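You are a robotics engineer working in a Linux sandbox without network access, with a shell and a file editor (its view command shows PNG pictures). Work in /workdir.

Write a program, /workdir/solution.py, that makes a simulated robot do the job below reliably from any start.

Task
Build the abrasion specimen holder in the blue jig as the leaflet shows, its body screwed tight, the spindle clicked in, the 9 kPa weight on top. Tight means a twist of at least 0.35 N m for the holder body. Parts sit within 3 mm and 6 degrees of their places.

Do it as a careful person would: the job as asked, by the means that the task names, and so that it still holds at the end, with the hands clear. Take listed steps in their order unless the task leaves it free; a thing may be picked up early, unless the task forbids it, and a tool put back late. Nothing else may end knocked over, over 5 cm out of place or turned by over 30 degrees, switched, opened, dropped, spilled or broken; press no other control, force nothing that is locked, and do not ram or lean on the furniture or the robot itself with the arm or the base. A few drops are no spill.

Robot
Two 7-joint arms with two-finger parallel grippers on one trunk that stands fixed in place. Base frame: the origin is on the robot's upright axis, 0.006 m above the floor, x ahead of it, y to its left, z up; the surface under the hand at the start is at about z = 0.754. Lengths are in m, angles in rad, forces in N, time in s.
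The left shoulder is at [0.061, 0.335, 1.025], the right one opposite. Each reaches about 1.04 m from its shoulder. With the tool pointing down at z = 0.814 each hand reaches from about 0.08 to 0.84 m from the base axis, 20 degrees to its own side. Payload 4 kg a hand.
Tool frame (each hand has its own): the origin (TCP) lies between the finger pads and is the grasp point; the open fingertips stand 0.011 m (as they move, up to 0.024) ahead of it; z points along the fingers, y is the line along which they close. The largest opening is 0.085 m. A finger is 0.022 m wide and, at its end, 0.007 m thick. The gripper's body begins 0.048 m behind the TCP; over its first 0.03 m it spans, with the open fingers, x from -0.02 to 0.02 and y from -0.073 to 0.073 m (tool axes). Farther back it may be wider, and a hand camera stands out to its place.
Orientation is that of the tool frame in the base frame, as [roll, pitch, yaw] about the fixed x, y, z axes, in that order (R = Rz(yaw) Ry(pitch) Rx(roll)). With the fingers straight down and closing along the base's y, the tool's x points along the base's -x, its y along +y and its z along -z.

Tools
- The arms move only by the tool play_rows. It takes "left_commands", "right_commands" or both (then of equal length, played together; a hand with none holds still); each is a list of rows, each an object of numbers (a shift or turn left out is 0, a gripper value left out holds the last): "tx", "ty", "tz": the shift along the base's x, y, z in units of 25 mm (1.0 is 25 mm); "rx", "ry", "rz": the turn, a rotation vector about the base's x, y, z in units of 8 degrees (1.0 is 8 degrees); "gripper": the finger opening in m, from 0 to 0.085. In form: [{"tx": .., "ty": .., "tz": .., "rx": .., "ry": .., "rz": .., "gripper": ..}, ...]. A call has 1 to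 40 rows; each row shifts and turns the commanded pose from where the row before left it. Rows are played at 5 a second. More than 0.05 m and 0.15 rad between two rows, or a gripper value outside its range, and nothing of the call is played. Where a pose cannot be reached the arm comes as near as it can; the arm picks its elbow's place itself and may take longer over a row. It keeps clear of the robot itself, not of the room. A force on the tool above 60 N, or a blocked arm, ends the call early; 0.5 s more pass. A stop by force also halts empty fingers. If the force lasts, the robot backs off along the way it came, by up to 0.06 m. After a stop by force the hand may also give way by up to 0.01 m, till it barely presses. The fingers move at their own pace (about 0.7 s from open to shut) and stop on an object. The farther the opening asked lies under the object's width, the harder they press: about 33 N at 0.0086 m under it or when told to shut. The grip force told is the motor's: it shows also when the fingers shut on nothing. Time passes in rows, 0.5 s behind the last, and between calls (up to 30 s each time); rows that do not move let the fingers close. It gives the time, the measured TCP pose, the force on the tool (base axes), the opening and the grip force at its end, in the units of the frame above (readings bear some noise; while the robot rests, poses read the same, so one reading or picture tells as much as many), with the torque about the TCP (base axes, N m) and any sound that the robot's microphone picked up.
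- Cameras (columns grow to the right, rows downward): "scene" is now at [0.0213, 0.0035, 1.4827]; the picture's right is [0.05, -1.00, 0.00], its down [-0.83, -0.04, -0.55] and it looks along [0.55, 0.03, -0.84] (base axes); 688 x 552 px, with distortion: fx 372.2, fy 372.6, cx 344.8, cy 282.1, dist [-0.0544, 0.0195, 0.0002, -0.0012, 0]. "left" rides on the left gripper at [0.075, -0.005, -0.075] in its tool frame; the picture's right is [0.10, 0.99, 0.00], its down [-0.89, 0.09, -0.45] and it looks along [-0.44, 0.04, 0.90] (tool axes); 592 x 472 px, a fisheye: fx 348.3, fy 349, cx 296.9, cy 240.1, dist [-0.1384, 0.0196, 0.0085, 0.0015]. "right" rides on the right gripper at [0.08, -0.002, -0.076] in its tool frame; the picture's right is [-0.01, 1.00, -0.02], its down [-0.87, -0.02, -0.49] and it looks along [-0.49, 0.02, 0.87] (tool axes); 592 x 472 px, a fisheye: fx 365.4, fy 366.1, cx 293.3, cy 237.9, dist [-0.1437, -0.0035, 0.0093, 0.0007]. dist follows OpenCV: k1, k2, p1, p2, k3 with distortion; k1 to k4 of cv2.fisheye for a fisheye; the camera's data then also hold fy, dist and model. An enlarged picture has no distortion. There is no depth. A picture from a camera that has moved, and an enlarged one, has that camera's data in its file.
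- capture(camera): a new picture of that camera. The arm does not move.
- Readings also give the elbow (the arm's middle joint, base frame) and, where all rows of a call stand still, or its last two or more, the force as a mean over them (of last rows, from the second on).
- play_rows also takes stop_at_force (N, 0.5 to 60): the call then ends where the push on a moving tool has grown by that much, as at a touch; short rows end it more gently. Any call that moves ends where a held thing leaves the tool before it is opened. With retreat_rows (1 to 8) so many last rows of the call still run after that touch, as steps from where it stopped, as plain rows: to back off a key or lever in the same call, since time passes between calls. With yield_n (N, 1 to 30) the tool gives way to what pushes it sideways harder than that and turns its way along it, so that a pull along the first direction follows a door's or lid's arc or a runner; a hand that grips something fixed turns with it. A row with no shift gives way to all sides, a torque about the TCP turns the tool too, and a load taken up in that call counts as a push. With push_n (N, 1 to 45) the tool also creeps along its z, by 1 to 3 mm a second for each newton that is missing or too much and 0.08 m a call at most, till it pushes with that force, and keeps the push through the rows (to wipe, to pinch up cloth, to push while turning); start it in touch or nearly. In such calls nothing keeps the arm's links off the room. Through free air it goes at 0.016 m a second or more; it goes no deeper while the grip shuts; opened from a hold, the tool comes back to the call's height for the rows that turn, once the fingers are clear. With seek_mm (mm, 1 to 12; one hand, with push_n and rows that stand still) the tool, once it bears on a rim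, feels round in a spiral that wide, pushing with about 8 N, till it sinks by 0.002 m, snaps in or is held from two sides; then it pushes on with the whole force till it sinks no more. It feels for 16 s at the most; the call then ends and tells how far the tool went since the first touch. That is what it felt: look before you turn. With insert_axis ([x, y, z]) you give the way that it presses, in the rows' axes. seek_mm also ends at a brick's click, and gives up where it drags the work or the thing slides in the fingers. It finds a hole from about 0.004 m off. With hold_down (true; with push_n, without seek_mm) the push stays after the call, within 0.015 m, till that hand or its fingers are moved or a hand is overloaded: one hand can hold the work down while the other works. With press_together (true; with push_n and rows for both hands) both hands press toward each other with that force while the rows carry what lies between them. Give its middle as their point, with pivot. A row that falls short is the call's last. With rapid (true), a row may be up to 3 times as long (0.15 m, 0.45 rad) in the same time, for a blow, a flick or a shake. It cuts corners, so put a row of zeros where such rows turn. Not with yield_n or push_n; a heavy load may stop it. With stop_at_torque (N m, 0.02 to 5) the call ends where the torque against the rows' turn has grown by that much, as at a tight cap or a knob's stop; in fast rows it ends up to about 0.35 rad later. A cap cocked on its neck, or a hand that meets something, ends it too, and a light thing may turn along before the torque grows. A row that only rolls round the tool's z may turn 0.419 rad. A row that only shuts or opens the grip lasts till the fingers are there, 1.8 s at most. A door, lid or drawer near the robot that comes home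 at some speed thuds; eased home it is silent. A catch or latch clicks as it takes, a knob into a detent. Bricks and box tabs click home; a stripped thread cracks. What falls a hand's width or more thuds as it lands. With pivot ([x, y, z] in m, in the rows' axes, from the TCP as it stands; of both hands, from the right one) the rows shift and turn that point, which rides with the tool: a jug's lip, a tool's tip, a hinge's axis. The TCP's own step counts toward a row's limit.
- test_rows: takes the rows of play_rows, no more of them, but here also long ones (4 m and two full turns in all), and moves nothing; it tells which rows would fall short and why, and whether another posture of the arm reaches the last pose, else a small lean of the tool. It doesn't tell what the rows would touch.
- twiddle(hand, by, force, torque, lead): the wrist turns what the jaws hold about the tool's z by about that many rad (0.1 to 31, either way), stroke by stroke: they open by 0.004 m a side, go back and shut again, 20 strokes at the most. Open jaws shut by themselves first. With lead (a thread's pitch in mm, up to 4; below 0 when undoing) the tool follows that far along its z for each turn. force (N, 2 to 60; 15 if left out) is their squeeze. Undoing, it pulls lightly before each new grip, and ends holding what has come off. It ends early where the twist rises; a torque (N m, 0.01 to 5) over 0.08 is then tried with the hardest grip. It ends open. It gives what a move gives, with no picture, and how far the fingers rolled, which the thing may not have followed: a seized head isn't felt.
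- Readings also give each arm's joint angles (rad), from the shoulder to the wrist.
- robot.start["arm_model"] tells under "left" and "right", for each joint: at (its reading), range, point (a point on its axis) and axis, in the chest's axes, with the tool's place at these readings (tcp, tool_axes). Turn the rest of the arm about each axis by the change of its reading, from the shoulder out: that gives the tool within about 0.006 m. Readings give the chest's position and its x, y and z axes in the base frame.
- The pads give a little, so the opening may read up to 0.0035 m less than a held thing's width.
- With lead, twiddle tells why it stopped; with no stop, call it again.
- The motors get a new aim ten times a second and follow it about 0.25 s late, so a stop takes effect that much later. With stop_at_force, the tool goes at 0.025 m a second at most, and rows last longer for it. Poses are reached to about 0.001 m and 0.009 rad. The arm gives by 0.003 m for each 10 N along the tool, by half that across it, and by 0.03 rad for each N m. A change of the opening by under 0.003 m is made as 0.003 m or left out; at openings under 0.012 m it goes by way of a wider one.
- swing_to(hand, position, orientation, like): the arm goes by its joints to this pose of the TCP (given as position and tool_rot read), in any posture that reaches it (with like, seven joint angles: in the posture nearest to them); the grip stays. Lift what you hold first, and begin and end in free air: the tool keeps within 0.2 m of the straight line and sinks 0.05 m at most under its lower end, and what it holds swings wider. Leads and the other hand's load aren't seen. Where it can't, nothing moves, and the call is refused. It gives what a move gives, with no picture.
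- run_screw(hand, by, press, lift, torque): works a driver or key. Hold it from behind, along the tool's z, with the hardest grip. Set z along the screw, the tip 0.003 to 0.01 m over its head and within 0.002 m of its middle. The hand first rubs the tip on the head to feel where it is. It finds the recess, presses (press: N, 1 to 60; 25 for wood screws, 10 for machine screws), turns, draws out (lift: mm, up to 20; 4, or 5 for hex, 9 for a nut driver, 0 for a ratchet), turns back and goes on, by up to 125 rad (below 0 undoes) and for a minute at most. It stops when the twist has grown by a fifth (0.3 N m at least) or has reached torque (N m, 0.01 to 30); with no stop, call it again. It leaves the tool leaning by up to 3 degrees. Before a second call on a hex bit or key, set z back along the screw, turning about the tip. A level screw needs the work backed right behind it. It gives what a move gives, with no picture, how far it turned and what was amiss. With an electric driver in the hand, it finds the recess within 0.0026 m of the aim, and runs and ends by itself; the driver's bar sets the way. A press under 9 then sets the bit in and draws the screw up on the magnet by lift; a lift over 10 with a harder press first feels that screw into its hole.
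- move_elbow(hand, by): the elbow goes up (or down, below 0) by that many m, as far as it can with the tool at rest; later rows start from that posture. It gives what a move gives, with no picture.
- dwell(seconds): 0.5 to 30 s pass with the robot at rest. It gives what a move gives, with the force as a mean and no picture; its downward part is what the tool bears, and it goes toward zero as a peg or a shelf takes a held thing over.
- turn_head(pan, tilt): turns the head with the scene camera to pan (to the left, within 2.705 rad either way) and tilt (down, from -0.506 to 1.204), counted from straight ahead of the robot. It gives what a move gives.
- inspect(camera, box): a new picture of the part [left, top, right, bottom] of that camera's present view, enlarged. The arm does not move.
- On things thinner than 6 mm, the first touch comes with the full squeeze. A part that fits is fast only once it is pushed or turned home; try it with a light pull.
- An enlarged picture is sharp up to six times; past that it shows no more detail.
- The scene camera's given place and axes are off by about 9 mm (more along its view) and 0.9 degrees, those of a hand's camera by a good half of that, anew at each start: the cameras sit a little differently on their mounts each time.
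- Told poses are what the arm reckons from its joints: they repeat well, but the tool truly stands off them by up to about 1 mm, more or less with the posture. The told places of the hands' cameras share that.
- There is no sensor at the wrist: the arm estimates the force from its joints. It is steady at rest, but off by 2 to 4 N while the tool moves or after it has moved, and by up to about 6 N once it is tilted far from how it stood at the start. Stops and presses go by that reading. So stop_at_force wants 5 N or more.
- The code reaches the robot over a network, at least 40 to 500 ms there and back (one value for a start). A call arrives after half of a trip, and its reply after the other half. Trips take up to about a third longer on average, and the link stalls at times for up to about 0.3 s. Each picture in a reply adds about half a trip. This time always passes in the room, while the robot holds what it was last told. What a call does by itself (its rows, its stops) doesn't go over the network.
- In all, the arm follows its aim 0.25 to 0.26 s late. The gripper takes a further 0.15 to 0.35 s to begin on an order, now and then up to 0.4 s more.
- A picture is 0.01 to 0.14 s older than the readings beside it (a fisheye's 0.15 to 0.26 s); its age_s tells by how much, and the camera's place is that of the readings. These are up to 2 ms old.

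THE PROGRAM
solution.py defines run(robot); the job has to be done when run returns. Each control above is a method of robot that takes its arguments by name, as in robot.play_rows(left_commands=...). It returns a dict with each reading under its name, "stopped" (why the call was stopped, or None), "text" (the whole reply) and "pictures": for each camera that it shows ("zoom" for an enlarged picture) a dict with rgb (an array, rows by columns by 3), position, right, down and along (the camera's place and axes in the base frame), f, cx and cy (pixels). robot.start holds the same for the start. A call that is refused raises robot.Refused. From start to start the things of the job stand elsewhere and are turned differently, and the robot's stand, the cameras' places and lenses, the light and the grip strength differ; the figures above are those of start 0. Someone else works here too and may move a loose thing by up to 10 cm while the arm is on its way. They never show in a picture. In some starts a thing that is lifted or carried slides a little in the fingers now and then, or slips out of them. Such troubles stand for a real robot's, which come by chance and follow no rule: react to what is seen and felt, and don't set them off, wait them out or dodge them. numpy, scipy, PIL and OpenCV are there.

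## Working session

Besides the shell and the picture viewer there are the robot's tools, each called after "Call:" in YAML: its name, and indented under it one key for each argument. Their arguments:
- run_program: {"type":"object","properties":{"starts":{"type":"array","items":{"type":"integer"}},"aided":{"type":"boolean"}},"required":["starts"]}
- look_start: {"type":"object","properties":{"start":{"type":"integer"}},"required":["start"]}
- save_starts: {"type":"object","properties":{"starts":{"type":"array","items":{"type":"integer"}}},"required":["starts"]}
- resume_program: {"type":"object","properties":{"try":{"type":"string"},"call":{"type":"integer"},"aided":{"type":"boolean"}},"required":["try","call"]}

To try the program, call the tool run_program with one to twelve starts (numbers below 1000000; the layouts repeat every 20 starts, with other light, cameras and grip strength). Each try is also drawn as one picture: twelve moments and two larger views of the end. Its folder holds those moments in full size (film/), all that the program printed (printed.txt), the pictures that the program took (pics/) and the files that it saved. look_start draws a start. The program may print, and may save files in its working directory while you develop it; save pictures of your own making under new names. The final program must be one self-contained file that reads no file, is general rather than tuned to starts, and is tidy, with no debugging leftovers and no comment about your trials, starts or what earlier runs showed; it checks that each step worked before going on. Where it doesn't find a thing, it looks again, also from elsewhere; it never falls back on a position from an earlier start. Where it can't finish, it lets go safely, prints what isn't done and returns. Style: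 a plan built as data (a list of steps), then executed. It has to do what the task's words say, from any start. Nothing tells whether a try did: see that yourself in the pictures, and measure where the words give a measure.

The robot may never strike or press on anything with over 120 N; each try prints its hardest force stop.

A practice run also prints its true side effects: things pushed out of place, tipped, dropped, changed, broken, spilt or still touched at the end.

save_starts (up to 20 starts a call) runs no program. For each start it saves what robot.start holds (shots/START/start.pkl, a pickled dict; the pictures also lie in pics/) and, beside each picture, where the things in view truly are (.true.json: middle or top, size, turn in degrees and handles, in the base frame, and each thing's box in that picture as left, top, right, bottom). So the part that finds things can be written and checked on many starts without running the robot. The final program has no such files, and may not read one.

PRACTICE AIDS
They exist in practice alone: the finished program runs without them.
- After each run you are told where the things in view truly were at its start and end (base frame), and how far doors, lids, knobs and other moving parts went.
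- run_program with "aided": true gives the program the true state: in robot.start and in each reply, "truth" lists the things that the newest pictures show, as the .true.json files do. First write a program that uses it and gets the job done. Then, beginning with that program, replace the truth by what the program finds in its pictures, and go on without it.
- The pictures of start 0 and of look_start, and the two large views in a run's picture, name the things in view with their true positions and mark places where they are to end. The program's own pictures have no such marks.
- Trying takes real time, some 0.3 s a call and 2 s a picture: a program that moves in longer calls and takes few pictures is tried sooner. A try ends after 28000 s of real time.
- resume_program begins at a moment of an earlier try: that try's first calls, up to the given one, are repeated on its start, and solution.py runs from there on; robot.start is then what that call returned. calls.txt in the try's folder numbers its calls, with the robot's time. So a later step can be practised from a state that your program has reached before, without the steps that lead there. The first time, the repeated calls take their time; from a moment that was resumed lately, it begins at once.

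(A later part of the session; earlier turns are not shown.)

```bash
cd /workdir && cat dev/a_geo.py dev/b_model.py
```

```text
import itertools
from dataclasses import dataclass, replace
from functools import cached_property, lru_cache
from typing import Callable

import cv2
import numpy as np
from scipy import ndimage
from scipy.spatial.transform import Rotation

MM = 0.001
UP = np.array([0.0, 0.0, 1.0])


class Setback(Exception):
    """Something did not go as intended; the step may be tried again."""


# ---------------------------------------------------------------- geometry

def wrap(angle, period=2 * np.pi):
    return (angle + period / 2) % period - period / 2


def turn(vector):
    return Rotation.from_rotvec(vector).as_matrix()


def turn_between(start, end):
    return Rotation.from_matrix(end @ start.T).as_rotvec()


def unit(vectors):
    return vectors / (np.linalg.norm(vectors, axis=-1, keepdims=True) + 1e-12)


def upright(axis):
    """The least turn that brings an axis upright."""
    return turn(unit(np.cross(axis, UP)) * np.arccos(np.clip(axis[2], -1, 1)))


def bearing(vector):
    return float(np.arctan2(vector[1], vector[0]))


def level(angle):
    return np.array([np.cos(angle), np.sin(angle), 0.0])


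def circle(count):
    return np.array([level(angle) for angle in np.arange(count) * 2 * np.pi / count])


def at_height(point, z):
    return np.array([point[0], point[1], z])


def apart(a, b):
    return float(np.hypot(a[0] - b[0], a[1] - b[1]))


def tool_axes(heading, lean=0.0):
    """Fingers down with the camera towards heading, then leaned about the closing line."""
    return turn(UP * heading) @ np.diag([1.0, -1.0, -1.0]) @ turn([0.0, lean, 0.0])


class View:
    """A picture and its camera; mount corrects the told place (three shifts, three turns)."""

    def __init__(self, picture, mount=None, tool=None):
        self.data = picture
        self.rgb = np.asarray(picture["rgb"])
        self.mount = np.zeros(6) if mount is None else mount
        self.tool = tool
        self.edge_fields = {}
        self.masks = {}

    @cached_property
    def tones(self):
        return np.log(cv2.GaussianBlur(self.rgb.astype(np.float32), (0, 0), 0.9) + 30)

    @cached_property
    def hues(self):
        """Per pixel: red over green, green over blue, and lightness."""
        red, green, blue = np.moveaxis(cv2.blur(self.tones, (3, 3)), -1, 0)
        return np.dstack([red - green, green - blue, (red + green + blue) / 3])

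    def mask(self, colour):
        """Where the hues lie within the colour's bounds."""
        if colour not in self.masks:
            low, high = np.transpose(colour)
            self.masks[colour] = np.all((self.hues > low) & (self.hues < high), axis=-1)
        return self.masks[colour]

    @cached_property
    def grain(self):
        return max(2.0 * float(np.median(np.linalg.norm(np.gradient(self.tones, axis=0), axis=-1))), 0.008)

    def edge_field(self, blur):
        """Per pixel a complex number: its size tells how distinct an edge is, its angle twice the edge's normal."""
        if blur not in self.edge_fields:
            down, right = np.gradient(cv2.GaussianBlur(self.tones, (0, 0), blur * 0.8), axis=(0, 1))
            doubled = np.sum((right + 1j * down)**2, axis=-1)
            self.edge_fields[blur] = doubled / (abs(doubled) + (1.5 * self.grain)**2 / blur)
        return self.edge_fields[blur]

    def camera(self):
        axes = np.array([self.data["right"], self.data["down"], self.data["along"]]).T
        return np.asarray(self.data["position"]) + axes @ self.mount[:3], axes @ turn(self.mount[3:])

    def project(self, points):
        eye, axes = self.camera()
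        x, y, z = np.moveaxis((np.asarray(points) - eye) @ axes, -1, 0)
        k = self.data.get("dist")
        if self.data.get("model") == "fisheye":
            r = np.hypot(x, y) + 1e-12
            t = np.minimum(np.arctan2(r, z), 1.35)
            gain = t * (1 + k[0] * t**2 + k[1] * t**4 + k[2] * t**6 + k[3] * t**8) / r
            a, b = x * gain, y * gain
        else:
            a, b = x / np.maximum(z, 1e-3), y / np.maximum(z, 1e-3)
            if k is not None:
                r2 = a * a + b * b
                gain = 1 + k[0] * r2 + k[1] * r2**2 + k[4] * r2**3
                a, b = (a * gain + 2 * k[2] * a * b + k[3] * (r2 + 2 * a * a),
                        b * gain + k[2] * (r2 + 2 * b * b) + 2 * k[3] * a * b)
        return np.stack([self.data["f"] * a + self.data["cx"],
                         self.data.get("fy", self.data["f"]) * b + self.data["cy"]], axis=-1)

    def rays(self, pixels):
        d = self.data
        lens = np.array([[d["f"], 0, d["cx"]], [0, d.get("fy", d["f"]), d["cy"]], [0, 0, 1]], float)
        pixels = np.asarray(pixels, float).reshape(-1, 1, 2)
        undo = cv2.fisheye.undistortPoints if d.get("model") == "fisheye" else cv2.undistortPoints
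        flat = undo(pixels, lens, np.asarray(d.get("dist", np.zeros(4)), float)).reshape(-1, 2)
        return unit(np.c_[flat, np.ones(len(flat))] @ self.camera()[1].T)

    def on_plane(self, pixels, z):
        eye, rays = self.camera()[0], self.rays(pixels)
        return eye + rays * ((z - eye[2]) / np.minimum(rays[:, 2:], -1e-3))

    def pixels_per_metre(self, point):
        eye, axes = self.camera()
        return self.data["f"] / max((point - eye) @ axes[:, 2], 0.02)

    def holds(self, pixels, margin=0.0):
        size = np.array(self.rgb.shape[1::-1]) - 1
        return np.all((pixels >= margin) & (pixels <= size - margin), axis=-1)

    def pick(self, image, pixels):
        """The values of a picture-sized array at the pixels; zero outside it."""
        inside = self.holds(pixels)
        index = np.rint(pixels * inside[..., None]).astype(int)
        values = image[index[..., 1], index[..., 0]]
        values[~inside] = 0
        return values

    def sample(self, image, points):
        return self.pick(image, self.project(points))


def plane_grid(centre, half, pitch):
    steps = np.arange(-round(half / pitch), round(half / pitch) + 1) * pitch
    x, y = np.meshgrid(steps, steps, indexing="ij")
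    return np.stack([x, y, np.zeros_like(x)], axis=-1) + centre


def crossing(eyes, rays):
    """The point nearest to several rays, and its largest distance from them."""
    across = [np.eye(3) - np.outer(ray, ray) for ray in rays]
    point = np.linalg.lstsq(sum(across), sum(a @ e for a, e in zip(across, eyes)), rcond=None)[0]
    return point, max(np.linalg.norm(a @ (point - e)) for a, e in zip(across, eyes))


# ---------------------------------------------------------------- shapes (nominal sizes in mm)

@dataclass(frozen=True)
class Slab:
    """A round or many-sided layer of a part, with an optional bore and chamfers at its top."""
    outer: float
    low: float
    high: float
    inner: float = 0.0
    bevel: float = 0.0
    lead_in: float = 0.0
    sides: int = 0
    bore_sides: int = 0
    aspect: float = 1.0

    def spread(self, x, y, sides):
        if not sides:
            return np.hypot(x, y)
        angles = np.arange(sides // 2) * 2 * np.pi / sides
        return np.max([abs(x * np.cos(a) + y / self.aspect * np.sin(a)) for a in angles], axis=0)

    def contains(self, points):
        x, y, z = np.moveaxis(points, -1, 0)
        depth = self.high - z
        inside = (z > self.low) & (depth > 0)
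        inside &= self.spread(x, y, self.sides) < self.outer - 0.15 - np.maximum(self.bevel - depth, 0)
        if self.inner:
            inside &= self.spread(x, y, self.bore_sides) > self.inner + 0.15 + np.maximum(self.lead_in - depth, 0)
        return inside

    def loops(self):
        outer = {(self.outer, self.low), (self.outer, self.high - self.bevel), (self.outer - self.bevel, self.high)}
        inner = {(self.inner, self.high - self.lead_in), (self.inner + self.lead_in, self.high)}
        has_rim = self.inner and self.sides == self.bore_sides
        return ([(*loop, self.sides) for loop in sorted(outer)]
                + [(*loop, self.bore_sides) for loop in sorted(inner) if has_rim])

    def loop_points(self, radius, z, sides):
        if not sides:
            outward = circle(int(24 + 2 * radius))
            return radius * outward + z * UP, np.cross(UP, outward)
        outward = np.repeat(circle(sides), 16, axis=0)
        along = np.cross(UP, outward)
        shares = np.tile(np.linspace(-0.9, 0.9, 16), sides)[:, None] * np.tan(np.pi / sides)
        return radius * (outward + shares * along) * [1, self.aspect, 1] + z * UP, along

    def edges(self, eye):
        """Points and directions along the rims, and along the flanks as they show from the eye."""
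        edges = [self.loop_points(*loop) for loop in self.loops()]
        distance = np.hypot(eye[0], eye[1])
        if not self.sides and self.high - self.low > 5 and distance > 1.2 * self.outer:
            heights = np.arange(self.low + 1, self.high - self.bevel - 0.5, 1.5)[:, None] * UP
            for side in (-1, 1):
                flank = self.outer * level(bearing(eye) + side * np.arccos(self.outer / distance))
                edges.append((flank + heights, np.tile(UP, (len(heights), 1))))
        return edges


@dataclass(frozen=True)
class Shape:
    """A part's name, the bounds of its hues (see View.hues), the match that proves it, and its layers."""
    name: str
    colour: tuple
    proof: float
    slabs: tuple

    @property
    def height(self):
        return max(slab.high for slab in self.slabs)

    @property
    def radius(self):
        return max(slab.outer / (np.cos(np.pi / slab.sides) if slab.sides else 1) for slab in self.slabs)


BLUE = ((-1.4, -0.04), (-1.0, 0.05), (3.5, 5.7))
RED = ((0.3, 1.4), (-0.5, 0.45), (3.9, 5.5))
YELLOW = ((-0.15, 0.22), (0.2, 0.7), (4.4, 5.7))
BRASS = ((0.0, 0.4), (0.28, 1.3), (4.0, 5.6))
BLACK = ((-0.15, 0.15), (-0.22, 0.15), (3.3, 4.6))
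STEEL = ((-0.15, 0.15), (-0.18, 0.2), (4.5, 5.7))
CHROME = ((-0.2, 0.2), (-0.2, 0.22), (3.9, 5.7))

JIG = Shape("jig", BLUE, 0.5, (
    Slab(49.3, -9, 0, sides=4, aspect=0.898), Slab(33, 0, 6.3, inner=25.5, lead_in=2, sides=6, bore_sides=6)))
RING = Shape("clamp ring", STEEL, 0.55, (
    Slab(25, 0, 7, inner=19.6, sides=6), Slab(19.6, 0, 2.7, inner=14), Slab(22.5, 7, 17.3, inner=19.6, lead_in=1.5)))
CLOTH = Shape("cloth specimen", RED, 0.6, (Slab(19, 0, 1.5),))
FOAM = Shape("foam disc", YELLOW, 0.7, (Slab(19, 0, 3),))
INSERT = Shape("brass insert", BRASS, 0.5, (Slab(18.4, 0, 3), Slab(6.9, 3, 25.6, bevel=1.3)))
BODY = Shape("holder body", BLACK, 0.52, (Slab(27.8, 0, 15), Slab(12.5, 15, 39, inner=4.3, lead_in=1.2)))
SPINDLE = Shape("spindle", CHROME, 0.5, (
    Slab(4, 0, 12), Slab(7, 12, 15), Slab(4, 15, 65), Slab(9, 65, 68.5), Slab(4, 68.5, 100, bevel=1.8)))
WEIGHT = Shape("9 kPa weight", STEEL, 0.6, (Slab(27.8, 0, 21, inner=4.5, lead_in=1.5),))
THICK_WEIGHT = Shape("12 kPa weight", STEEL, 0.6, (Slab(27.8, 0, 30, inner=4.5, lead_in=1.5),))


@dataclass(frozen=True, eq=False)
class Thing:
    """A shape at a place: the middle of its foot, its axes, and its scale in width and in height."""
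    shape: Shape
    foot: np.ndarray
    axes: np.ndarray
    wide: float
    tall: float
    match: float = 0.0

    @property
    def scale(self):
        return MM * np.array([self.wide, self.wide, self.tall])

    @property
    def radius(self):
        return self.shape.radius * self.wide * MM

    @property
    def proven(self):
        return self.match > self.shape.proof

    @property
    def tilt(self):
        return float(np.arccos(np.clip(self.axes[2, 2], -1, 1)))

    @property
    def yaw(self):
        return bearing(self.axes[:, 0])

    @property
    def middle(self):
        return self.on_axis(self.shape.height / 2)

    @property
    def top(self):
        return self.on_axis(self.shape.height)

    def on_axis(self, height):
        return self.to_base(UP * height)

    def to_base(self, points):
        return self.foot + (points * self.scale) @ self.axes.T

    def to_own(self, points):
        return (points - self.foot) @ self.axes / self.scale

    def contains(self, points):
        own = self.to_own(points)
        inside = (own[..., 2] < self.shape.height) & (abs(own[..., 0]) < self.shape.radius)
        own = own[inside]
        inside[inside] = np.any([slab.contains(own) for slab in self.shape.slabs], axis=0)
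        return inside

    def changed(self, by):
        """Shifted (three numbers), turned (three) and rescaled (two)."""
        return replace(self, foot=self.foot + by[:3], axes=turn(by[3:6]) @ self.axes,
                       wide=self.wide + by[6], tall=self.tall + by[7])

    def raised(self, by):
        return replace(self, foot=self.foot + UP * by)

    def turned(self, by, about):
        return replace(self, foot=about + turn(by) @ (self.foot - about), axes=turn(by) @ self.axes)

    def hull(self):
        return self.to_base(np.vstack([slab.loop_points(slab.outer, z, slab.sides)[0]
                                       for slab in self.shape.slabs for z in (slab.low, slab.high)]))

    def skin(self):
        """Some points on the top face of each layer."""
        return self.to_base(np.vstack([circle(5) * (2 * slab.outer + slab.inner) / 3 + UP * slab.high
                                       for slab in self.shape.slabs]))

    def seen_edges(self, view, hiders=()):
        """The edge points in sight (own frame), their pixels, and the directions across them in the picture."""
        eye = view.camera()[0]
        edges = [edge for slab in self.shape.slabs for edge in slab.edges(self.to_own(eye))]
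        own, along = (np.vstack(column) for column in zip(*edges))
        points = self.to_base(own)
        pixels = view.project(points)
        seen = view.holds(pixels, 4) & in_sight(view, points, (self, *hiders))
        across = unit(view.project(self.to_base(own + 0.1 * along)) - pixels)[:, ::-1] * [1, -1]
        return own[seen], pixels[seen], across[seen]


SIGHT_STEPS = np.r_[np.arange(0.5, 10, 0.7), np.arange(10, 130, 2.5)] * MM


def in_sight(view, points, hiders):
    """Which points are hidden neither by the hiders nor by the fingers of the hand that looks."""
    sight = points[:, None] + unit(view.camera()[0] - points)[:, None] * SIGHT_STEPS[:, None]
    return ~np.any([body.contains(sight) for body in (*hiders, view.tool) if body], axis=(0, 2))


# ---------------------------------------------------------------- fitting shapes to pictures

def nearest_edges(view, pixels, across, reach):
    """For each pixel, the offset across to the likeliest edge in the picture, and how distinct that is."""
    steps = np.arange(-np.ceil(reach) - 2, np.ceil(reach) + 3)
    beside = np.linspace(-3, 3, 5)[:, None] * (across[:, ::-1] * [-1, 1])[:, None, None]
    grid = (pixels[:, None, None] + steps[:, None, None] * across[:, None, None] + beside).astype(np.float32)
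    strips = cv2.remap(view.tones, grid.reshape(len(pixels), -1, 2), None, cv2.INTER_LINEAR,
                       borderMode=cv2.BORDER_REPLICATE)
    profile = strips.reshape(*grid.shape[:3], 3).mean(axis=2)
    slope = np.linalg.norm(profile[:, 2:] - profile[:, :-2], axis=-1) / 2
    before, here, after = slope[:, :-2], slope[:, 1:-1], slope[:, 2:]
    distinct = ((here >= before) & (here > after)) * here**2 / (here**2 + view.grain**2)
    best = np.arange(len(pixels)), np.argmax(distinct * here**0.25 * np.exp(-(steps[2:-2] / reach)**2), axis=1)
    bend = np.minimum(before[best] - 2 * here[best] + after[best], -1e-9)
    return steps[2:-2][best[1]] + np.clip(0.5 * (before[best] - after[best]) / bend, -1, 1), distinct[best]


def fit(guess, views, leeway, hiders=(), reaches=(2.5, 1.6, 1.0, 0.7, 0.5, 0.4), mount_leeway=np.zeros(6)):
    """Fit a thing to the edges in the views.

    The columns of leeway are the changes (see Thing.changed) that count as one standard deviation.
    With mount_leeway, the camera mount that the views share is corrected too, in place.
    """
    own_count = leeway.shape[1]
    shared = own_count + 6
    mount = views[0].mount
    first_mount = mount.copy()
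    state = np.zeros(shared + 2 * len(views))
    thing, match = guess, 0.0
    for reach in reaches:
        slopes, misses, weights = [], [], []
        for index, view in enumerate(views):
            own, pixels, across = thing.seen_edges(view, hiders)
            if len(own) < 10:
                return replace(guess, match=0.0)
            gain = view.pixels_per_metre(thing.middle) * MM
            slack = slice(shared + 2 * index, shared + 2 * index + 2)
            offsets, distinct = nearest_edges(view, pixels + state[slack] * VIEW_SLACK * gain, across,
                                              max(reach * gain, 1.5))
            moved = [view.project(thing.changed(0.01 * change).to_base(own)) for change in leeway.T]
            moved += [View(view.data, view.mount + 0.01 * change).project(thing.to_base(own))
                      for change in np.diag(mount_leeway)]
            slope = np.zeros((len(own), len(state)))
            slope[:, :shared] = np.sum((np.array(moved) - pixels) * across, axis=-1).T / (0.01 * gain)
            slope[:, slack] = across * VIEW_SLACK
            slopes.append(slope)
            misses.append(offsets / gain)
            weights.append(distinct)
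        slope, miss, distinct = np.vstack(slopes), np.concatenate(misses), np.concatenate(weights)
        step = np.zeros(len(state))
        for _ in range(4):
            weight = distinct / (1 + ((miss - slope @ step) / (0.35 * reach))**2) / max(reach, 0.5)**2
            step = np.linalg.solve(slope.T * weight @ slope + np.eye(len(state)), slope.T @ (weight * miss) - state)
        state += step
        thing = guess.changed(leeway @ state[:own_count])
        mount[:] = first_mount + mount_leeway * state[own_count:shared]
        match = float(np.mean(distinct * np.exp(-((miss - slope @ step) / (0.8 * reach))**2)))
    return replace(thing, match=match)


VIEW_SLACK = 0.25


def leeway(aside=0.0, up=0.0, tilt=0.0, yaw=0.0, wide=0.0, tall=0.0):
    return np.diag([aside * MM, aside * MM, up * MM, tilt, tilt, yaw, wide, tall])


def edge_evidence(view, pixels, across, blur):
    """How well edges show at these pixels in these directions, from 0 to 1; averaged over the last axis."""
    wanted = (across[..., 0] + 1j * across[..., 1])**2
    return np.mean((view.pick(view.edge_field(blur), pixels) * np.conj(wanted)).real, axis=-1)


def slide(guess, view, reach, hiders=(), yaws=(0.0,), pitch=0.8 * MM):
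    """The guess, shifted level (and turned by one of the yaws) to where its colour and edges show best."""
    blur = max(1, round(0.5 * pitch * view.pixels_per_metre(guess.middle)))
    tries = [replace(guess, match=0.0)]
    for yaw in yaws:
        thing = replace(guess, axes=turn(UP * yaw) @ guess.axes)
        own, _, across = thing.seen_edges(view, hiders)
        shifts = plane_grid(np.zeros(3), reach, pitch).reshape(-1, 3)
        coloured = view.sample(view.mask(guess.shape.colour), thing.skin() + shifts[:, None])
        shifts = shifts[coloured.mean(axis=1) > 0.35]
        if len(own) < 10 or not len(shifts):
            continue
        for count in (25, 200):
            some = np.linspace(0, len(own) - 1, count).astype(int)
            scores = edge_evidence(view, view.project(thing.to_base(own[some]) + shifts[:, None]), across[some], blur)
            shifts = shifts[np.argsort(-scores)[:100]]
        tries.append(replace(thing, foot=thing.foot + shifts[0], match=float(scores.max())))
    return best(tries)


def best(things):
    return max(things, key=lambda thing: thing.match)
```

```bash
cd /workdir && cat dev/c_find.py dev/d_arm.py
```

```text
# ---------------------------------------------------------------- finding things

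WORK_CENTRE = np.array([0.52, 0.0, 0.0])
MOUNT_LEEWAY = np.array([4 * MM] * 3 + [0.008] * 3)


def blue_outlines(view):
    blue = view.mask(BLUE) & (view.hues[..., 0] + view.hues[..., 1] < -0.22)
    outlines = cv2.findContours(blue.astype(np.uint8), cv2.RETR_EXTERNAL, cv2.CHAIN_APPROX_NONE)[0]
    return [outline[:, 0] for outline in outlines if cv2.contourArea(outline) > 150]


def plate_of(view, outline, z):
    """The jig that an outline at this height would be, and how unlike the jig's plate the outline is."""
    flat = view.on_plane(outline, z)[:, :2].astype(np.float32)
    centre, sides, angle = cv2.minAreaRect(flat)
    short, long = np.sort(sides) + 1e-6
    unlike = abs(np.log(long / 0.1)) + abs(np.log(short / 0.09)) + 2 * (1 - cv2.contourArea(flat) / (long * short))
    yaw = np.radians(angle) + (np.pi / 2 if sides[1] > sides[0] else 0)
    return Thing(JIG, at_height(centre, z), turn(UP * yaw), 1.0, 1.0), unlike


def spot_jig(views):
    """Rough places for the jig, likeliest first: blue patches that two views agree to be such a plate."""
    found = []
    for pair in itertools.combinations(views, 2):
        for outlines in itertools.product(*map(blue_outlines, pair)):
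            rays = [unit(view.rays(outline).mean(axis=0)) for view, outline in zip(pair, outlines)]
            point, miss = crossing([view.camera()[0] for view in pair], rays)
            if miss < 0.035 and 0.45 < point[2] < 1.0:
                plates = sorted((plate_of(*seen, point[2]) for seen in zip(pair, outlines)), key=lambda p: p[1])
                found.append((plates[0][1] + plates[1][1] + 10 * miss, plates[0][0]))
    return [jig for unlike, jig in sorted(found, key=lambda f: f[0]) if unlike < 2.0]


def jig_in(view, rough):
    """The jig as a single view shows it, near a rough place."""
    yaws = [quarter + off for quarter in (0, np.pi / 2) for off in (-0.1, 0, 0.1)]
    tries = [slide(replace(rough, wide=rough.wide * size), view, 0.035, yaws=yaws, pitch=2 * MM)
             for size in (0.88, 0.94, 1.0, 1.06, 1.12)]
    return fit(best(tries), [view], leeway(aside=3, yaw=0.05, wide=0.03), reaches=(4, 2.5, 1.6, 1.0, 0.7))


def align(view, jig):
    """Correct a camera's mount so that it sees the jig where the jig is."""
    seen = jig_in(view, jig)
    if seen.match > 0.35:
        view.mount[:3] += (jig.foot - seen.foot) @ view.camera()[1]
        fit(jig, [view], leeway(), reaches=(4, 2.5, 1.6, 1.0, 0.7), mount_leeway=2 * MOUNT_LEEWAY)


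def candidates(pose, views, spots):
    """Where round the spots a thing in this pose might be, with how well it shows there."""
    found = []
    for spot in spots:
        guess = replace(pose, foot=pose.foot + at_height(spot - pose.middle, 0))
        view = min(views, key=lambda v: abs(v.project(guess.middle) / v.rgb.shape[1::-1] - 0.5).max())
        found.append(slide(guess, view, 0.05, pitch=1.5 * MM))
    return found


def open_yaws(thing):
    """The turns about the upright that are worth trying for a roughly known thing."""
    if thing.tilt > 0.5:
        return np.linspace(-0.15, 0.15, 5)
    return np.arange(6) * np.pi / 18 if thing.shape.slabs[0].sides else (0.0,)


def locate(guess, views, hiders):
    """The thing near the guess, at whatever height two views from different places agree on."""
    seen = [best(slide(guess.raised(rise), view, 0.03, hiders, open_yaws(guess), 1.2 * MM)
                 for rise in np.linspace(-0.024, 0.024, 7)) for view in views]
    eyes = [view.camera()[0] for view in views]
    middle, miss = crossing(eyes, [unit(thing.middle - eye) for thing, eye in zip(seen, eyes)])
    if miss > 4 * MM:
        return replace(guess, match=0.0)
    thing = replace(seen[-1], foot=seen[-1].foot + middle - seen[-1].middle)
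    return fit(thing, views, leeway(aside=3, up=3, tilt=0.05, yaw=0.1, wide=0.01, tall=0.04), hiders)


# ---------------------------------------------------------------- what stands in the way

def bare_table(view, jig):
    """The pixels that show nothing but the table top, whose hues are learnt round the jig."""
    around = np.vstack([jig.foot + radius * circle(48) for radius in (0.08, 0.11, 0.14)])
    table = np.median(view.sample(view.hues, around), axis=0)
    odd = np.any((view.hues < table - [0.07, 0.07, 0.6]) | (view.hues > table + [0.07, 0.12, 0.25]), axis=-1)
    light = view.tones.mean(axis=-1)
    detail = abs(light - cv2.GaussianBlur(light, (0, 0), 2.0))
    if not odd.all():
        odd |= detail > max(5 * np.median(detail[~odd]), 0.006)
    patches, _ = ndimage.label(ndimage.binary_dilation(odd, iterations=2), np.ones((3, 3)))
    things = (patches > 0) & (np.bincount(patches.ravel()) > 90)[patches]
    patches, _ = ndimage.label(~ndimage.binary_dilation(things, iterations=3))
    beside_jig = np.bincount(view.sample(patches, around), minlength=patches.max() + 1) > 8
    return ndimage.binary_dilation((patches > 0) & beside_jig[patches], iterations=3)


class Clutter:
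    """A map of how high things may stand on the table: space through which bare table shows is free."""
    PITCH, HALF, TALLEST = 0.006, 0.72, 0.3

    def __init__(self, views, jig, table):
        self.table = table
        self.cells = plane_grid(at_height(WORK_CENTRE, table), self.HALF, self.PITCH)
        masks = [bare_table(view, jig) for view in views]

        def hidden(points):
            return ~np.any([view.sample(mask, points) for view, mask in zip(views, masks)], axis=0)

        self.widened = {}
        self.bare = ~hidden(self.cells)
        inland = ndimage.binary_erosion(self.footprint(self.cells[self.bare]), iterations=5)
        standing = ndimage.binary_dilation(inland & ~self.bare, iterations=6)
        self.heights = np.where(standing & ~self.bare, table + 0.02, table)
        for z in table + np.arange(0.02, self.TALLEST, 0.01):
            standing[standing] = hidden(self.cells[standing] + UP * (z - table))
            self.heights[standing] = z + 0.01

    def index(self, points):
        steps = np.rint((points[..., :2] - self.cells[0, 0, :2]) / self.PITCH).astype(int)
        return tuple(np.moveaxis(np.clip(steps, 0, len(self.cells) - 1), -1, 0))

    def footprint(self, points):
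        area = np.zeros(self.cells.shape[:2], np.uint8)
        if len(points):
            cv2.fillConvexPoly(area, cv2.convexHull(np.stack(self.index(points)[::-1], axis=-1).astype(np.int32)), 1)
        return area > 0

    def account_for(self, things):
        """Put the true heights of known things in place of what their outlines alone suggest."""
        known = np.any([self.footprint(thing.hull()) for thing in things], axis=0)
        near = ndimage.distance_transform_edt(~known) * self.PITCH < 0.033
        self.heights[near] = np.minimum(self.heights[near], self.table + 0.02)
        for thing in things:
            self.add(thing)

    def add(self, thing):
        area = self.footprint(thing.hull())
        self.heights[area] = np.maximum(self.heights[area], thing.hull()[:, 2].max())
        self.widened = {}

    def depth(self, points, margin):
        """How deep points are in the clutter, when that is widened by the margin."""
        if margin not in self.widened:
            size = 2 * round(margin / self.PITCH) + 1
            self.widened[margin] = cv2.dilate(self.heights, cv2.getStructuringElement(cv2.MORPH_ELLIPSE, (size, size)))
        return self.widened[margin][self.index(points)] - points[..., 2]

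    def openness(self, spot):
        """On what share of its sides a spot has bare table; small for a picture on the leaflet."""
        around = spot + circle(16)[:, None] * np.arange(0.02, 0.13, self.PITCH)[:, None]
        return self.bare[self.index(around)].any(axis=1).mean()

    def free_spot(self, near):
        room = np.minimum(ndimage.distance_transform_edt(self.bare) * self.PITCH, 0.07)
        merit = 20 * room - np.linalg.norm(self.cells - near, axis=-1)
        return self.cells[np.unravel_index(merit.argmax(), merit.shape)]


# ---------------------------------------------------------------- the robot

OPEN = 0.085
ROLL_LIMIT = 2.65
ROW_FIELDS = ("tx", "ty", "tz", "rx", "ry", "rz")


def tip_lead(opening):
    """How far the fingertips stand ahead of the TCP; the fingers swing on 57 mm links."""
    return np.sqrt(0.05715**2 - (opening / 2 - 0.0052)**2) - 0.0327


@lru_cache
def hand_hull(opening):
    """Points on the underside of the fingers, the palm, the wrist and the camera, in the tool's frame."""
    tip, half = tip_lead(opening), opening / 2
    outline = ((0.011, half + 0.007, tip), (0.014, half + 0.022, tip - 0.035), (0.02, half + 0.03, tip - 0.055),
               (0.02, 0.07, -0.052), (0.02, 0.03, -0.048))
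    fingers = [(across * x, side * y, z) for x, y, z in outline for across in (-1, 0, 1) for side in (-1, 1)]
    wrist = np.vstack([0.05 * circle(16) - [0, 0, back] for back in (0.085, 0.2)])
    camera = plane_grid(np.array([0.08, 0, -0.055]), 0.026, 0.013).reshape(-1, 3)
    return np.vstack([fingers, wrist, camera])


@dataclass(frozen=True, eq=False)
class Tool:
    """A hand at a pose."""
    position: np.ndarray
    axes: np.ndarray
    opening: float = OPEN

    def to_base(self, points):
        return self.position + points @ self.axes.T

    def to_own(self, points):
        return (points - self.position) @ self.axes

    def hull(self):
        return self.to_base(hand_hull(round(self.opening, 3)))

    def contains(self, points):
        x, y, z = np.moveaxis(self.to_own(points), -1, 0)
        outside, behind = abs(y) - self.opening / 2, tip_lead(self.opening) - z
        return (abs(x) < 0.012) & (behind > -0.0005) & (outside > -0.0003) & (outside < 0.013)

    def carrying(self, held):
        """A thing given in the tool's frame, in the base frame."""
        return replace(held, foot=self.to_base(held.foot), axes=self.axes @ held.axes)

    def holding(self, thing):
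        """A thing given in the base frame, in the tool's frame."""
        return replace(thing, foot=self.to_own(thing.foot), axes=self.axes.T @ thing.axes)

    def putting(self, held, foot, yaw):
        """The pose in which the held thing stands upright on this foot."""
        axes = turn(UP * yaw) @ held.axes.T
        return replace(self, position=foot - axes @ held.foot, axes=axes)

    def shifted(self, by):
        return replace(self, position=self.position + by)

    def raised(self, by):
        return self.shifted(UP * by)

    def at_least(self, z):
        return self.raised(max(z - self.position[2], 0))


class Link:
    """The robot, with its newest readings and the sounds that it has heard."""

    def __init__(self, robot):
        self.robot = robot
        self.state = dict(robot.start)
        self.sounds = []

    def call(self, name, **arguments):
        try:
            reply = getattr(self.robot, name)(**arguments)
        except self.robot.Refused as refusal:
            raise Setback(f"{name} was refused: {refusal}") from None
        self.state.update(reply)
        self.sounds += [line for line in reply["text"].splitlines() if line.startswith("heard")]
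        return reply


class Camera:
    tool = None

    def __init__(self, link, name):
        self.link, self.name = link, name
        self.mount = np.zeros(6)
        self.wide = View(link.state["pictures"][name], self.mount, self.tool)

    def look(self):
        reply = self.link.call("capture", camera=self.name)
        self.wide = View(reply["pictures"][self.name], self.mount, self.tool)
        return self.wide

    def outlook(self):
        """A view with the geometry that a picture would have now."""
        return self.wide

    def enlarge(self, points):
        pixels = self.outlook().project(points.reshape(-1, 3))
        low, high = np.maximum(pixels.min(axis=0), 0), np.minimum(pixels.max(axis=0), self.wide.rgb.shape[1::-1])
        if min(high - low) < 10:
            return self.look()
        reply = self.link.call("inspect", camera=self.name, box=[int(v) for v in (*low, *high)])
        return View(reply["pictures"]["zoom"], self.mount, self.tool)

    def look_at(self, thing, margin):
        return self.enlarge(thing.hull()[:, None] + margin * circle(8))


class Arm(Camera):
    """An arm with its hand and its camera; held is what it holds, in the tool's frame."""

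    def __init__(self, link, name):
        super().__init__(link, name)
        model = link.state["arm_model"][name]
        joints = np.array(model["point"])
        self.shoulder = link.state["chest position"] + joints[1] @ np.array(link.state["chest axes"])
        self.side = np.sign(self.shoulder[1])
        self.length = np.linalg.norm(joints[3] - joints[1]) + np.linalg.norm(joints[5] - joints[3])
        self.hand_length = np.linalg.norm(model["tcp"] - joints[5])
        self.roll_sign = -np.sign(np.dot(model["axis"][6], model["tool_axes"][2]))
        self.aim = self.tool
        self.held = None

    def read(self, name):
        return self.link.state[f"{self.name}_{name}"]

    @property
    def tool(self):
        axes = Rotation.from_euler("xyz", self.read("tool_rot")).as_matrix()
        return Tool(np.array(self.read("position")), axes, self.read("grip_width"))

    @property
    def load(self):
        return self.tool.carrying(self.held)

    def outlook(self):
        wide, tool = self.wide, self.tool
        place = {name: tool.axes @ wide.tool.axes.T @ wide.data[name] for name in ("right", "down", "along")}
        place["position"] = tool.to_base(wide.tool.to_own(wide.data["position"]))
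        return View({**wide.data, **place}, self.mount, tool)

    def wrist(self, tool):
        return tool.position - self.hand_length * tool.axes[:, 2] - self.shoulder

    def roll(self, tool):
        """The last joint's angle for this pose, with the elbow up."""
        return wrap(bearing(upright(-tool.axes[:, 2]) @ tool.axes[:, 0]) - bearing(self.wrist(tool)))

    def spare_reach(self, tool):
        """How far the wrist is from where the arm would be stretched out or folded up."""
        distance = np.linalg.norm(self.wrist(tool))
        return min(self.length - 0.012 - distance, distance - 0.27)

    def within_reach(self, tool):
        """The pose, drawn in or pushed out level as far as the arm needs."""
        wrist = self.wrist(tool)
        spans = np.sqrt(np.maximum(np.array([0.27, self.length - 0.012])**2 - wrist[2]**2, 0))
        span = np.hypot(*wrist[:2])
        return tool.shifted(level(bearing(wrist)) * (np.clip(span, *spans) - span))

    def play(self, steps, grip=None, **options):
        """Play steps (a shift in m and a turn in rad each); returns why they were stopped, if they were."""
        rows = [dict(zip(ROW_FIELDS, np.r_[step[:3] / 0.025, np.degrees(step[3:]) / 8].tolist())) for step in steps]
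        if grip is not None:
            rows[0]["gripper"] = float(np.clip(grip, 0, OPEN))
        for first in range(0, len(rows), 40):
            reply = self.link.call("play_rows", **{f"{self.name}_commands": rows[first:first + 40]}, **options)
            if reply["stopped"]:
                return reply["stopped"]
        return None

    def rest(self, rows, **options):
        return self.play([np.zeros(6)] * rows, **options)

    def grip(self, opening):
        self.rest(2, grip=opening)

    def spin(self, angle, pace, **options):
        """Turn about the upright; returns whether that was stopped, and how far the hand turned."""
        count = max(int(np.ceil(abs(angle) / pace)), 1)
        before = self.read("joint angles")[6]
        stopped = self.play([np.r_[0, 0, 0, 0, 0, angle / count]] * count, **options)
        return bool(stopped), abs(self.read("joint angles")[6] - before)

    def path(self, start, goal, pace):
        """Poses on the straight way, turning the way round that keeps the last joint within its range."""
        roll = self.roll_sign * self.read("joint angles")[6]
        roll += wrap(self.roll(start) - roll)
        swing = self.roll(goal) - roll + wrap(bearing(self.wrist(goal)) - bearing(self.wrist(start)))
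        tip = turn_between(start.axes @ turn(-UP * swing), goal.axes)
        way = goal.position - start.position
        count = int(np.ceil(max(np.linalg.norm(way) / pace, (abs(swing) + np.linalg.norm(tip)) / 0.145, 1)))
        return [Tool(start.position + way * share, turn(tip * share) @ start.axes @ turn(-UP * swing * share),
                     max(start.opening, goal.opening))
                for share in np.cumsum([0, 0.5] + [1] * (count - 1) + [0.5]) / count]

    def go(self, goal, pace=0.04, **options):
        """Move straight towards the goal, by pace a row; returns why that was stopped, if it was."""
        start = self.tool
        if (np.linalg.norm(start.position - self.aim.position) < 2 * MM
                and np.linalg.norm(turn_between(start.axes, self.aim.axes)) < 0.015):
            start = self.aim
        poses = self.path(start, goal, pace)
        self.aim = goal
        return self.play([np.r_[b.position - a.position, turn_between(a.axes, b.axes)]
                          for a, b in zip(poses, poses[1:] + poses[-1:])], **options)

    def move(self, goal, pace=0.04, **options):
        """Move straight to the goal and make sure of having got there."""
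        stopped = self.go(goal, pace, **options)
        if stopped or np.linalg.norm(self.tool.position - goal.position) > 8 * MM:
            raise Setback(stopped or "the hand did not get to its place")

    def settle(self, goal, point=np.zeros(3)):
        """Work off the joints' dead band until a point of the tool (own frame) is where the goal has it."""
        for within in np.linspace(0.4, 0.8, 8) * MM:
            tool = self.tool
            miss = goal.to_base(point) - tool.to_base(point)
            twist = turn_between(tool.axes, goal.axes)
            twist *= abs(twist) > 0.01
            if np.linalg.norm(miss) < within and not twist.any():
                return
            if np.linalg.norm(miss) > 8 * MM or np.linalg.norm(twist) > 0.1:
                raise Setback("the hand did not get to its place")
            self.play([0.6 * np.r_[miss, twist], np.zeros(6)])
```

```bash
cd /workdir && cat dev/e_bench.py dev/z_dbg.py
```

```text
# ---------------------------------------------------------------- the workplace

@dataclass(frozen=True)
class Part:
    """How a part is handled; lengths are nominal mm."""
    shape: Shape
    width: float                    # between the fingers
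    grip: float                     # height of the fingertips on the part
    base: Shape                     # what it comes to rest on
    seat: float                     # how high on that its foot rests
    slack: float = 1.5              # how much higher it may stop and still count as seated
    perches: tuple = (0, 10, 12)    # heights over the table at which it may stand, the usual one first
    soft: bool = False
    rival: Shape = None             # what it could be mistaken for


HEADINGS = np.arange(36) * np.pi / 18
LEANS = (0.0, 0.15, -0.15, 0.3, -0.3, 0.45, 0.6, 0.75)
VANTAGES = ((0.36, 0.0, 1.0), (0.48, -0.15, 1.1), (0.3, 0.15, 0.9))    # x of the parked hands, head pan, head tilt
JIG_FLOOR = 10


class Bench:
    """What is known of the workplace, and how the hands get about in it."""

    def __init__(self, robot):
        self.link = Link(robot)
        self.head = Camera(self.link, "scene")
        self.arms = [Arm(self.link, name) for name in ("left", "right")]
        self.cameras = [self.head, *self.arms]
        self.park_height = max(arm.tool.position[2] for arm in self.arms) + 0.08
        self.vantages = itertools.cycle(VANTAGES)
        self.vantage = next(self.vantages)
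        self.jig = None
        self.clutter = None
        self.offsets = {}           # calibrated arm: where it finds the jig, from self.jig
        self.places = {}            # shape: where it was last seen lying
        self.stack = {JIG: 0.0}     # shape: height of its foot over the floor of the jig's pocket
        self.heights = []           # measured scales in height, with their weights
        self.tiles = {}             # camera: its enlarged views of the table since the last survey
        self.tight = False

    @property
    def table(self):
        return self.jig.on_axis(-JIG_FLOOR)[2]

    def in_jig(self, shape, height, arm=None):
        return replace(self.jig, shape=shape, foot=self.jig.foot + self.offsets.get(arm, 0) + UP * height)

    def built(self, arm=None):
        return [self.in_jig(shape, height, arm) for shape, height in self.stack.items()]

    def seat(self, part, arm=None):
        return self.in_jig(part.shape, self.stack[part.base] + part.seat * self.jig.tall * MM, arm)

    def summit(self, arm):
        return max((thing.top for thing in self.built(arm)), key=lambda top: top[2])

    def note(self, thing, weight):
        """Remember where a part lies; all parts share one scale in height, so learn that too."""
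        self.places[thing.shape] = thing
        self.heights.append((thing.tall, weight * min(thing.shape.height, 30)**2))
        self.jig = replace(self.jig, tall=np.average([h[0] for h in self.heights], weights=[h[1] for h in self.heights]))
        self.clutter.account_for(self.built() + list(self.places.values()))

    # ------------------------------------------------------------ getting about

    def cleared(self, tool, held=None):
        """The pose, raised as far as the clutter needs."""
        points = np.vstack([tool.hull()] + ([tool.carrying(held).hull()] if held else []))
        return tool.raised(max(self.clutter.depth(points, 0.012).max() + 0.012, 0))

    def travel(self, arm, goal):
        """Up, across and down, as low as the clutter allows."""
        start = arm.tool
        height = max(self.cleared(pose.raised(self.table - pose.position[2]), arm.held).position[2]
                     for pose in arm.path(start, goal, 0.012))
        stations = [arm.within_reach(pose.at_least(height)) for pose in (start, goal) if pose.position[2] < height]
        for pose in stations + [goal]:
            arm.move(pose, **({"pace": 0.03} if arm.held else {"grip": goal.opening}))

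    def park(self, arm):
        position = np.array([self.vantage[0], 0.45 * arm.side, self.park_height])
        if np.linalg.norm(arm.tool.position - position) > 0.01:
            arm.move(arm.within_reach(arm.tool.at_least(min(arm.tool.position[2] + 0.12, self.park_height))))
            if arm.tool.position[2] < self.park_height - 0.03:
                arm.move(arm.within_reach(arm.tool.at_least(self.park_height)))
            arm.move(Tool(position, tool_axes(bearing(position - WORK_CENTRE), -0.4)))

    def crowding(self, tool):
        hull = tool.hull()
        return sum(np.clip(self.clutter.depth(hull, margin) + 0.005, 0, 0.03).sum() * weight
                   for margin, weight in ((0.0, 1.0), (0.012, 1.0), (0.024, 0.3)))

    def awkwardness(self, arm, tool):
        """What speaks against a pose: clutter, the arm's limits, the robot's trunk."""
        spare = min(arm.spare_reach(tool), arm.spare_reach(tool.raised(0.08)))
        roll = abs(arm.roll(tool))
        if spare < 0 or roll > ROLL_LIMIT:
            return np.inf
        across_trunk = -arm.side * tool.position[1] - 0.7 * (tool.position[0] - 0.3)
        near_trunk = 0.17 - tool.hull()[:, 0].min()
        return (self.crowding(tool) + 0.2 * max(roll - 2.3, 0) + 0.5 * max(0.1 - spare, 0)
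                + 10 * max(across_trunk, 0) + 10 * max(near_trunk, 0))

    def grasp_pose(self, part, thing, heading, lean=0.0):
        """The open hand round a thing; heading and lean count as if the thing stood upright."""
        width = part.width * thing.wide * MM
        axes = upright(thing.axes[:, 2]).T @ tool_axes(heading, lean)
        tips = thing.on_axis(part.grip + (0 if part.soft else 6 * abs(np.sin(lean))))
        shut = Tool(tips - axes @ [-0.005 * np.sign(lean), 0, tip_lead(width)], axes, width)
        shut = shut.raised(max(self.table + 1.5 * MM - shut.hull()[:, 2].min(), 0))
        return replace(shut, opening=max(width + 0.014, 0.028))

    def choose_grasp(self, part, thing):
        """The arm, heading and lean that suit both taking the thing and putting it in the jig."""
        options = []
        for arm, lean in itertools.product(self.offsets, LEANS):
            taking, putting = ([self.awkwardness(arm, self.grasp_pose(part, place, heading, lean))
                                for heading in HEADINGS] for place in (thing, self.seat(part, arm)))
            options.append((min(taking) + min(putting) + 3 * abs(lean), arm, HEADINGS[np.argmin(taking)], lean))
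        cost, *choice = min(options, key=lambda option: option[0])
        if cost == np.inf:
            raise Setback(f"the {part.shape.name} is out of reach")
        return choice

    def hand_over_jig(self):
        """An arm whose camera looks down on what is built; one is brought there if none is."""
        for arm in self.offsets:
            if apart(arm.tool.position, self.jig.foot) < 0.05:
                return arm
        options = [(arm, arm.within_reach(Tool(self.summit(arm) + UP * 0.14, tool_axes(heading))))
                   for arm in self.offsets for heading in HEADINGS]
        arm, pose = min(options, key=lambda option: self.awkwardness(option[0], option[1].raised(-0.09)))
        self.travel(arm, self.cleared(pose))
        return arm

    # ------------------------------------------------------------ looking

    def stand_back(self):
        for arm in self.arms:
            self.park(arm)
        if not np.allclose(self.link.state["head pan, tilt"], self.vantage[1:], atol=0.02):
            self.link.call("turn_head", pan=self.vantage[1], tilt=self.vantage[2])
        self.tiles = {}
        return [camera.look() for camera in self.cameras]

    def map_clutter(self):
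        self.clutter = Clutter([camera.wide for camera in self.cameras], self.jig, self.table)
        self.clutter.account_for(self.built() + list(self.places.values()))

    def survey(self):
        self.stand_back()
        self.map_clutter()

    def confirm(self, camera, part, guess):
        """The guess, tried in an enlarged view; its match is zero if the part's rival explains that view better."""
        view = camera.look_at(guess, 0.035)

        def fitted(thing, room):
            return fit(slide(thing, view, 0.012, self.built(), open_yaws(thing)), [view],
                       leeway(aside=2, yaw=0.1, wide=room, tall=0.05 + room), self.built(), reaches=(2.5, 1.6, 1.0, 0.7))

        thing = fitted(guess, 0.015)
        if part.rival and fitted(replace(guess, shape=part.rival, tall=1.0), 0.06).match > thing.match:
            return replace(thing, match=0.0)
        return thing

    def sightings(self, part):
        """Things that may be the part: at its last place, then all over the table as each camera shows it."""
        if part.shape in self.places:
            yield self.confirm(self.head, part, self.places[part.shape])
        centre = at_height(WORK_CENTRE, self.table)
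        spots = [spot for spot in plane_grid(centre, 0.6, 0.1)[2:-2].reshape(-1, 3) if self.clutter.openness(spot) > 0.1]
        standing = self.in_jig(part.shape, (part.perches[0] - JIG_FLOOR) * self.jig.tall * MM)
        for camera in self.cameras:
            if camera not in self.tiles:
                areas = [plane_grid(centre + [x, y, 0], 0.24, 0.24) for x in (-0.2, 0.2) for y in (-0.4, 0, 0.4)]
                self.tiles[camera] = [camera.enlarge(np.vstack([area, area[1:] + UP * 0.05])) for area in areas]
            guesses = [guess for guess in candidates(standing, self.tiles[camera], spots)
                       if guess.match > 0.15 and self.clutter.openness(guess.foot) > 0.45]
            guesses.sort(key=lambda guess: -guess.match)
            for group in ([g for g in guesses[:3] if g.match > 0.75 * guesses[0].match], guesses[1:5]):
                if group:
                    yield best(self.confirm(camera, part, guess) for guess in group)

    def find(self, part):
        for thing in self.sightings(part):
            if thing.proven:
                self.note(thing, 0.05)
                return replace(thing, wide=self.jig.wide, tall=self.jig.tall)
        self.vantage = next(self.vantages)
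        raise Setback(f"the {part.shape.name} is nowhere to be seen")

    def measure(self, arm, part, guess, grasp):
        """The part's exact pose, from beside the grasp and from over it; the hand stays over it."""
        over = arm.within_reach(grasp.raised(guess.hull()[:, 2].max() + 0.03 - grasp.hull()[:, 2].min()))
        sides = [arm.within_reach(self.cleared(over.shifted(side * over.axes[:, 1] + UP * 0.02))) for side in (-0.08, 0.08)]
        views = []
        for pose in (min(sides, key=lambda p: p.position[2] - 2 * apart(p.position, over.position)), over):
            self.travel(arm, pose)
            views.append(arm.look_at(guess, 0.03))
        thing = locate(guess, views, self.built(arm))
        perches = self.table + np.array(part.perches) * self.jig.tall * MM + self.offsets[arm][2]
        perch = perches[np.argmin(abs(perches - thing.foot[2]))]
        if thing.match and thing.tilt < 0.08 and abs(perch - thing.foot[2]) < 2.5 * MM:
            thing = replace(thing, foot=at_height(thing.middle, perch), axes=upright(thing.axes[:, 2]) @ thing.axes)
            thing = fit(thing, views, leeway(aside=1, up=0.3, tilt=0.003, yaw=0.03, wide=0.005, tall=0.03), self.built(arm))
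        if not thing.proven:
            raise Setback(f"the {part.shape.name} is not where it was seen")
        self.note(thing, 1.0)
        return thing




# ======== dev logging
import pickle as _pk, time as _tm, traceback as _tb
np.set_printoptions(precision=2,suppress=True,linewidth=200)
_N=[0]; TRUTH={}; _T=[0]; _B=[None]
_TN={'clamp ring':'clamp ring','cloth specimen':'cloth specimen','foam disc':'foam disc','brass insert':'brass insert','holder body':'holder body','spindle':'holder spindle','9 kPa weight':'thin loading weight'}
def dbg(*a):
    with open('dbg.txt','a') as f: print(f'[{_N[0]} t{_T[0]:.0f} c{_tm.process_time():.0f}]',*a,file=f)
_call=Link.call
def _logged(self,name,**k):
    r=_call(self,name,**k); _N[0]+=1; _T[0]=self.state['t']
    for t in r.get('truth') or []: TRUTH[t['name']]=dict(t,n=_N[0])
    extra=[l for l in r['text'].split('\n') if l and not l.startswith(('t:','left_','right_','chest','head pan','taken')) and 'joints allow' not in l and 'has an f' not in l]
    if r['stopped'] or extra: dbg('  call',{a:b for a,b in k.items() if 'commands' not in a},[x.split('; the commanded pose')[0].replace('the force on the tool changed by as much as was asked','force')[:160] for x in extra])
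    for cam,p in r.get('pictures',{}).items():
        d=dict(p); d['rgb']=cv2.imencode('.png',p['rgb'])[1]
        b=_B[0]; mount={c.name:c.mount.copy() for c in b.cameras}[k['camera']] if b else None
        with open('log.pks','ab') as f: _pk.dump(dict(n=_N[0],cam=k.get('camera'),kind=cam,pic=d,mount=mount,state={a:b for a,b in self.state.items() if a not in('pictures','arm_model','text')}),f)
    return r
Link.call=_logged
def _tup(t): return None if t is None else (t.shape.name,t.foot,t.axes,t.wide,t.tall,t.match)
def _keep(tag,**k):
    with open('log.pks','ab') as f: _pk.dump(dict(n=_N[0],tag=tag,**k),f)
def _d(t):
    T=TRUTH.get(_TN.get(t.shape.name)); s=f'{t.shape.name} m{t.match:.2f} at {np.round(t.foot*1000,1)} tilt {np.degrees(t.tilt):.1f} w{t.wide:.3f} t{t.tall:.3f}'
    if T and T['n']>=_N[0]-3: s+=f" err {np.round((t.middle-T['centre'])*1000,1)} ttilt {T['tilt']} h{T['size'][2]}"
    return s
def _hook(owner,name,show):
    f=getattr(owner,name) if owner else globals()[name]
    def g(*a,**k):
        r=f(*a,**k); show(r,*a,**k); return r
    if owner: setattr(owner,name,g)
    else: globals()[name]=g
_FITS=[]
_hook(None,'fit',lambda r,*a,**k:_FITS.append(r))
_hook(Bench,'__init__',lambda r,b,*a:_B.__setitem__(0,b))
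_hook(Bench,'confirm',lambda r,b,c,p,g:dbg('confirm',c.name,'g%.2f'%g.match,_d(r)))
_hook(None,'locate',lambda r,g,*a:(dbg('locate',_d(r)),_keep('locate',guess=_tup(g),thing=_tup(r))))
_hook(Bench,'measure',lambda r,*a:(dbg('measure',_d(r)),_keep('measure',thing=_tup(r))))
_hook(Bench,'choose_grasp',lambda r,b,p,t:dbg('grasp',r[0].name,'hd %.2f lean %.2f'%(r[1],r[2]),'awk %.2f'%b.awkwardness(r[0],b.grasp_pose(p,t,r[1],r[2]))))
_hook(None,'calibrate',lambda r,b,a:dbg('calib',a.name,_d(r),'yaw %.3f'%r.yaw,'mount',a.mount*1000))
_hook(None,'see_in_hand',lambda r,b,a,p:(dbg('inhand',r,_d(a.load),'held',a.held.foot*1000,'near %.2f wide %.2f'%(_FITS[-2].match,_FITS[-1].match)),_keep('inhand',thing=_tup(a.load))))
_hook(None,'lower',lambda r,b,a,p:dbg('lowered',(a.load.foot-b.seat(p,a).foot)*1000,a.read('contact_force')))
_hook(None,'free_sector',lambda r,b,a,p:dbg('sector',a.name,'roll %.2f sweep %.2f cost %.2f'%(a.roll(r[0]),r[1],r[2])))
_hook(Arm,'spin',lambda r,a,angle,pace,**k:k and dbg('spin',angle,r,a.read('ft_torque')[2],a.read('grasp_force')))
_release=release
def release(arm,part):
    dbg('release',arm.read('contact_force'),arm.tool.opening); _release(arm,part)
_carry=carry_out
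def _state(b):
    return dict(jig=_tup(b.jig),mounts={c.name:c.mount.copy() for c in b.cameras},offsets={a.name:o for a,o in b.offsets.items()},places=[_tup(t) for t in b.places.values()],stack={s.name:h for s,h in b.stack.items()},heights=list(b.heights),park=b.park_height)
def carry_out(step,bench):
    dbg('==',step.says); _keep('state',says=step.says,bench=_state(bench))
    def do(b,p):
        try: step.do(b,p)
        except Setback as e: dbg('SETBACK',e,[f.name for f in _tb.extract_tb(e.__traceback__) if f.name!='g'][1:]); raise
    def check(b,p):
        k=len(_FITS)
        try: r=step.check(b,p)
        except Setback as e: dbg('SETBACK in check',e); raise
        T=p and TRUTH.get(_TN[p.shape.name])
        dbg('check',r,(_d(_FITS[-1])+' off %s'%((_FITS[-1].middle-b.seat(p).middle)*1000)) if len(_FITS)>k else (T and (T['centre'],T['tilt'],T['foot_top_z'],T['n'])))
        return r
    return _carry(replace(step,do=do,check=check),bench)
def resume(robot,S,says):
    shapes={s.name:s for s in (JIG,RING,CLOTH,FOAM,INSERT,BODY,SPINDLE,WEIGHT)}
    mk=lambda t:Thing(shapes[t[0]],*t[1:])
    robot.start['pictures']={c:robot.capture(camera=c)['pictures'][c] for c in('scene','left','right')}; _N[0]+=3
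    b=Bench(robot); b.jig=mk(S['jig']); b.park_height=S['park']; b.heights=S['heights']
    for c in b.cameras: c.mount[:]=S['mounts'][c.name]
    b.offsets={a:S['offsets'][a.name] for a in b.arms if a.name in S['offsets']}
    b.places={mk(t).shape:mk(t) for t in S['places']}; b.stack={shapes[n]:h for n,h in S['stack'].items()}
    b.survey()
    return b,PLAN[[s.says for s in PLAN].index(says):]
```

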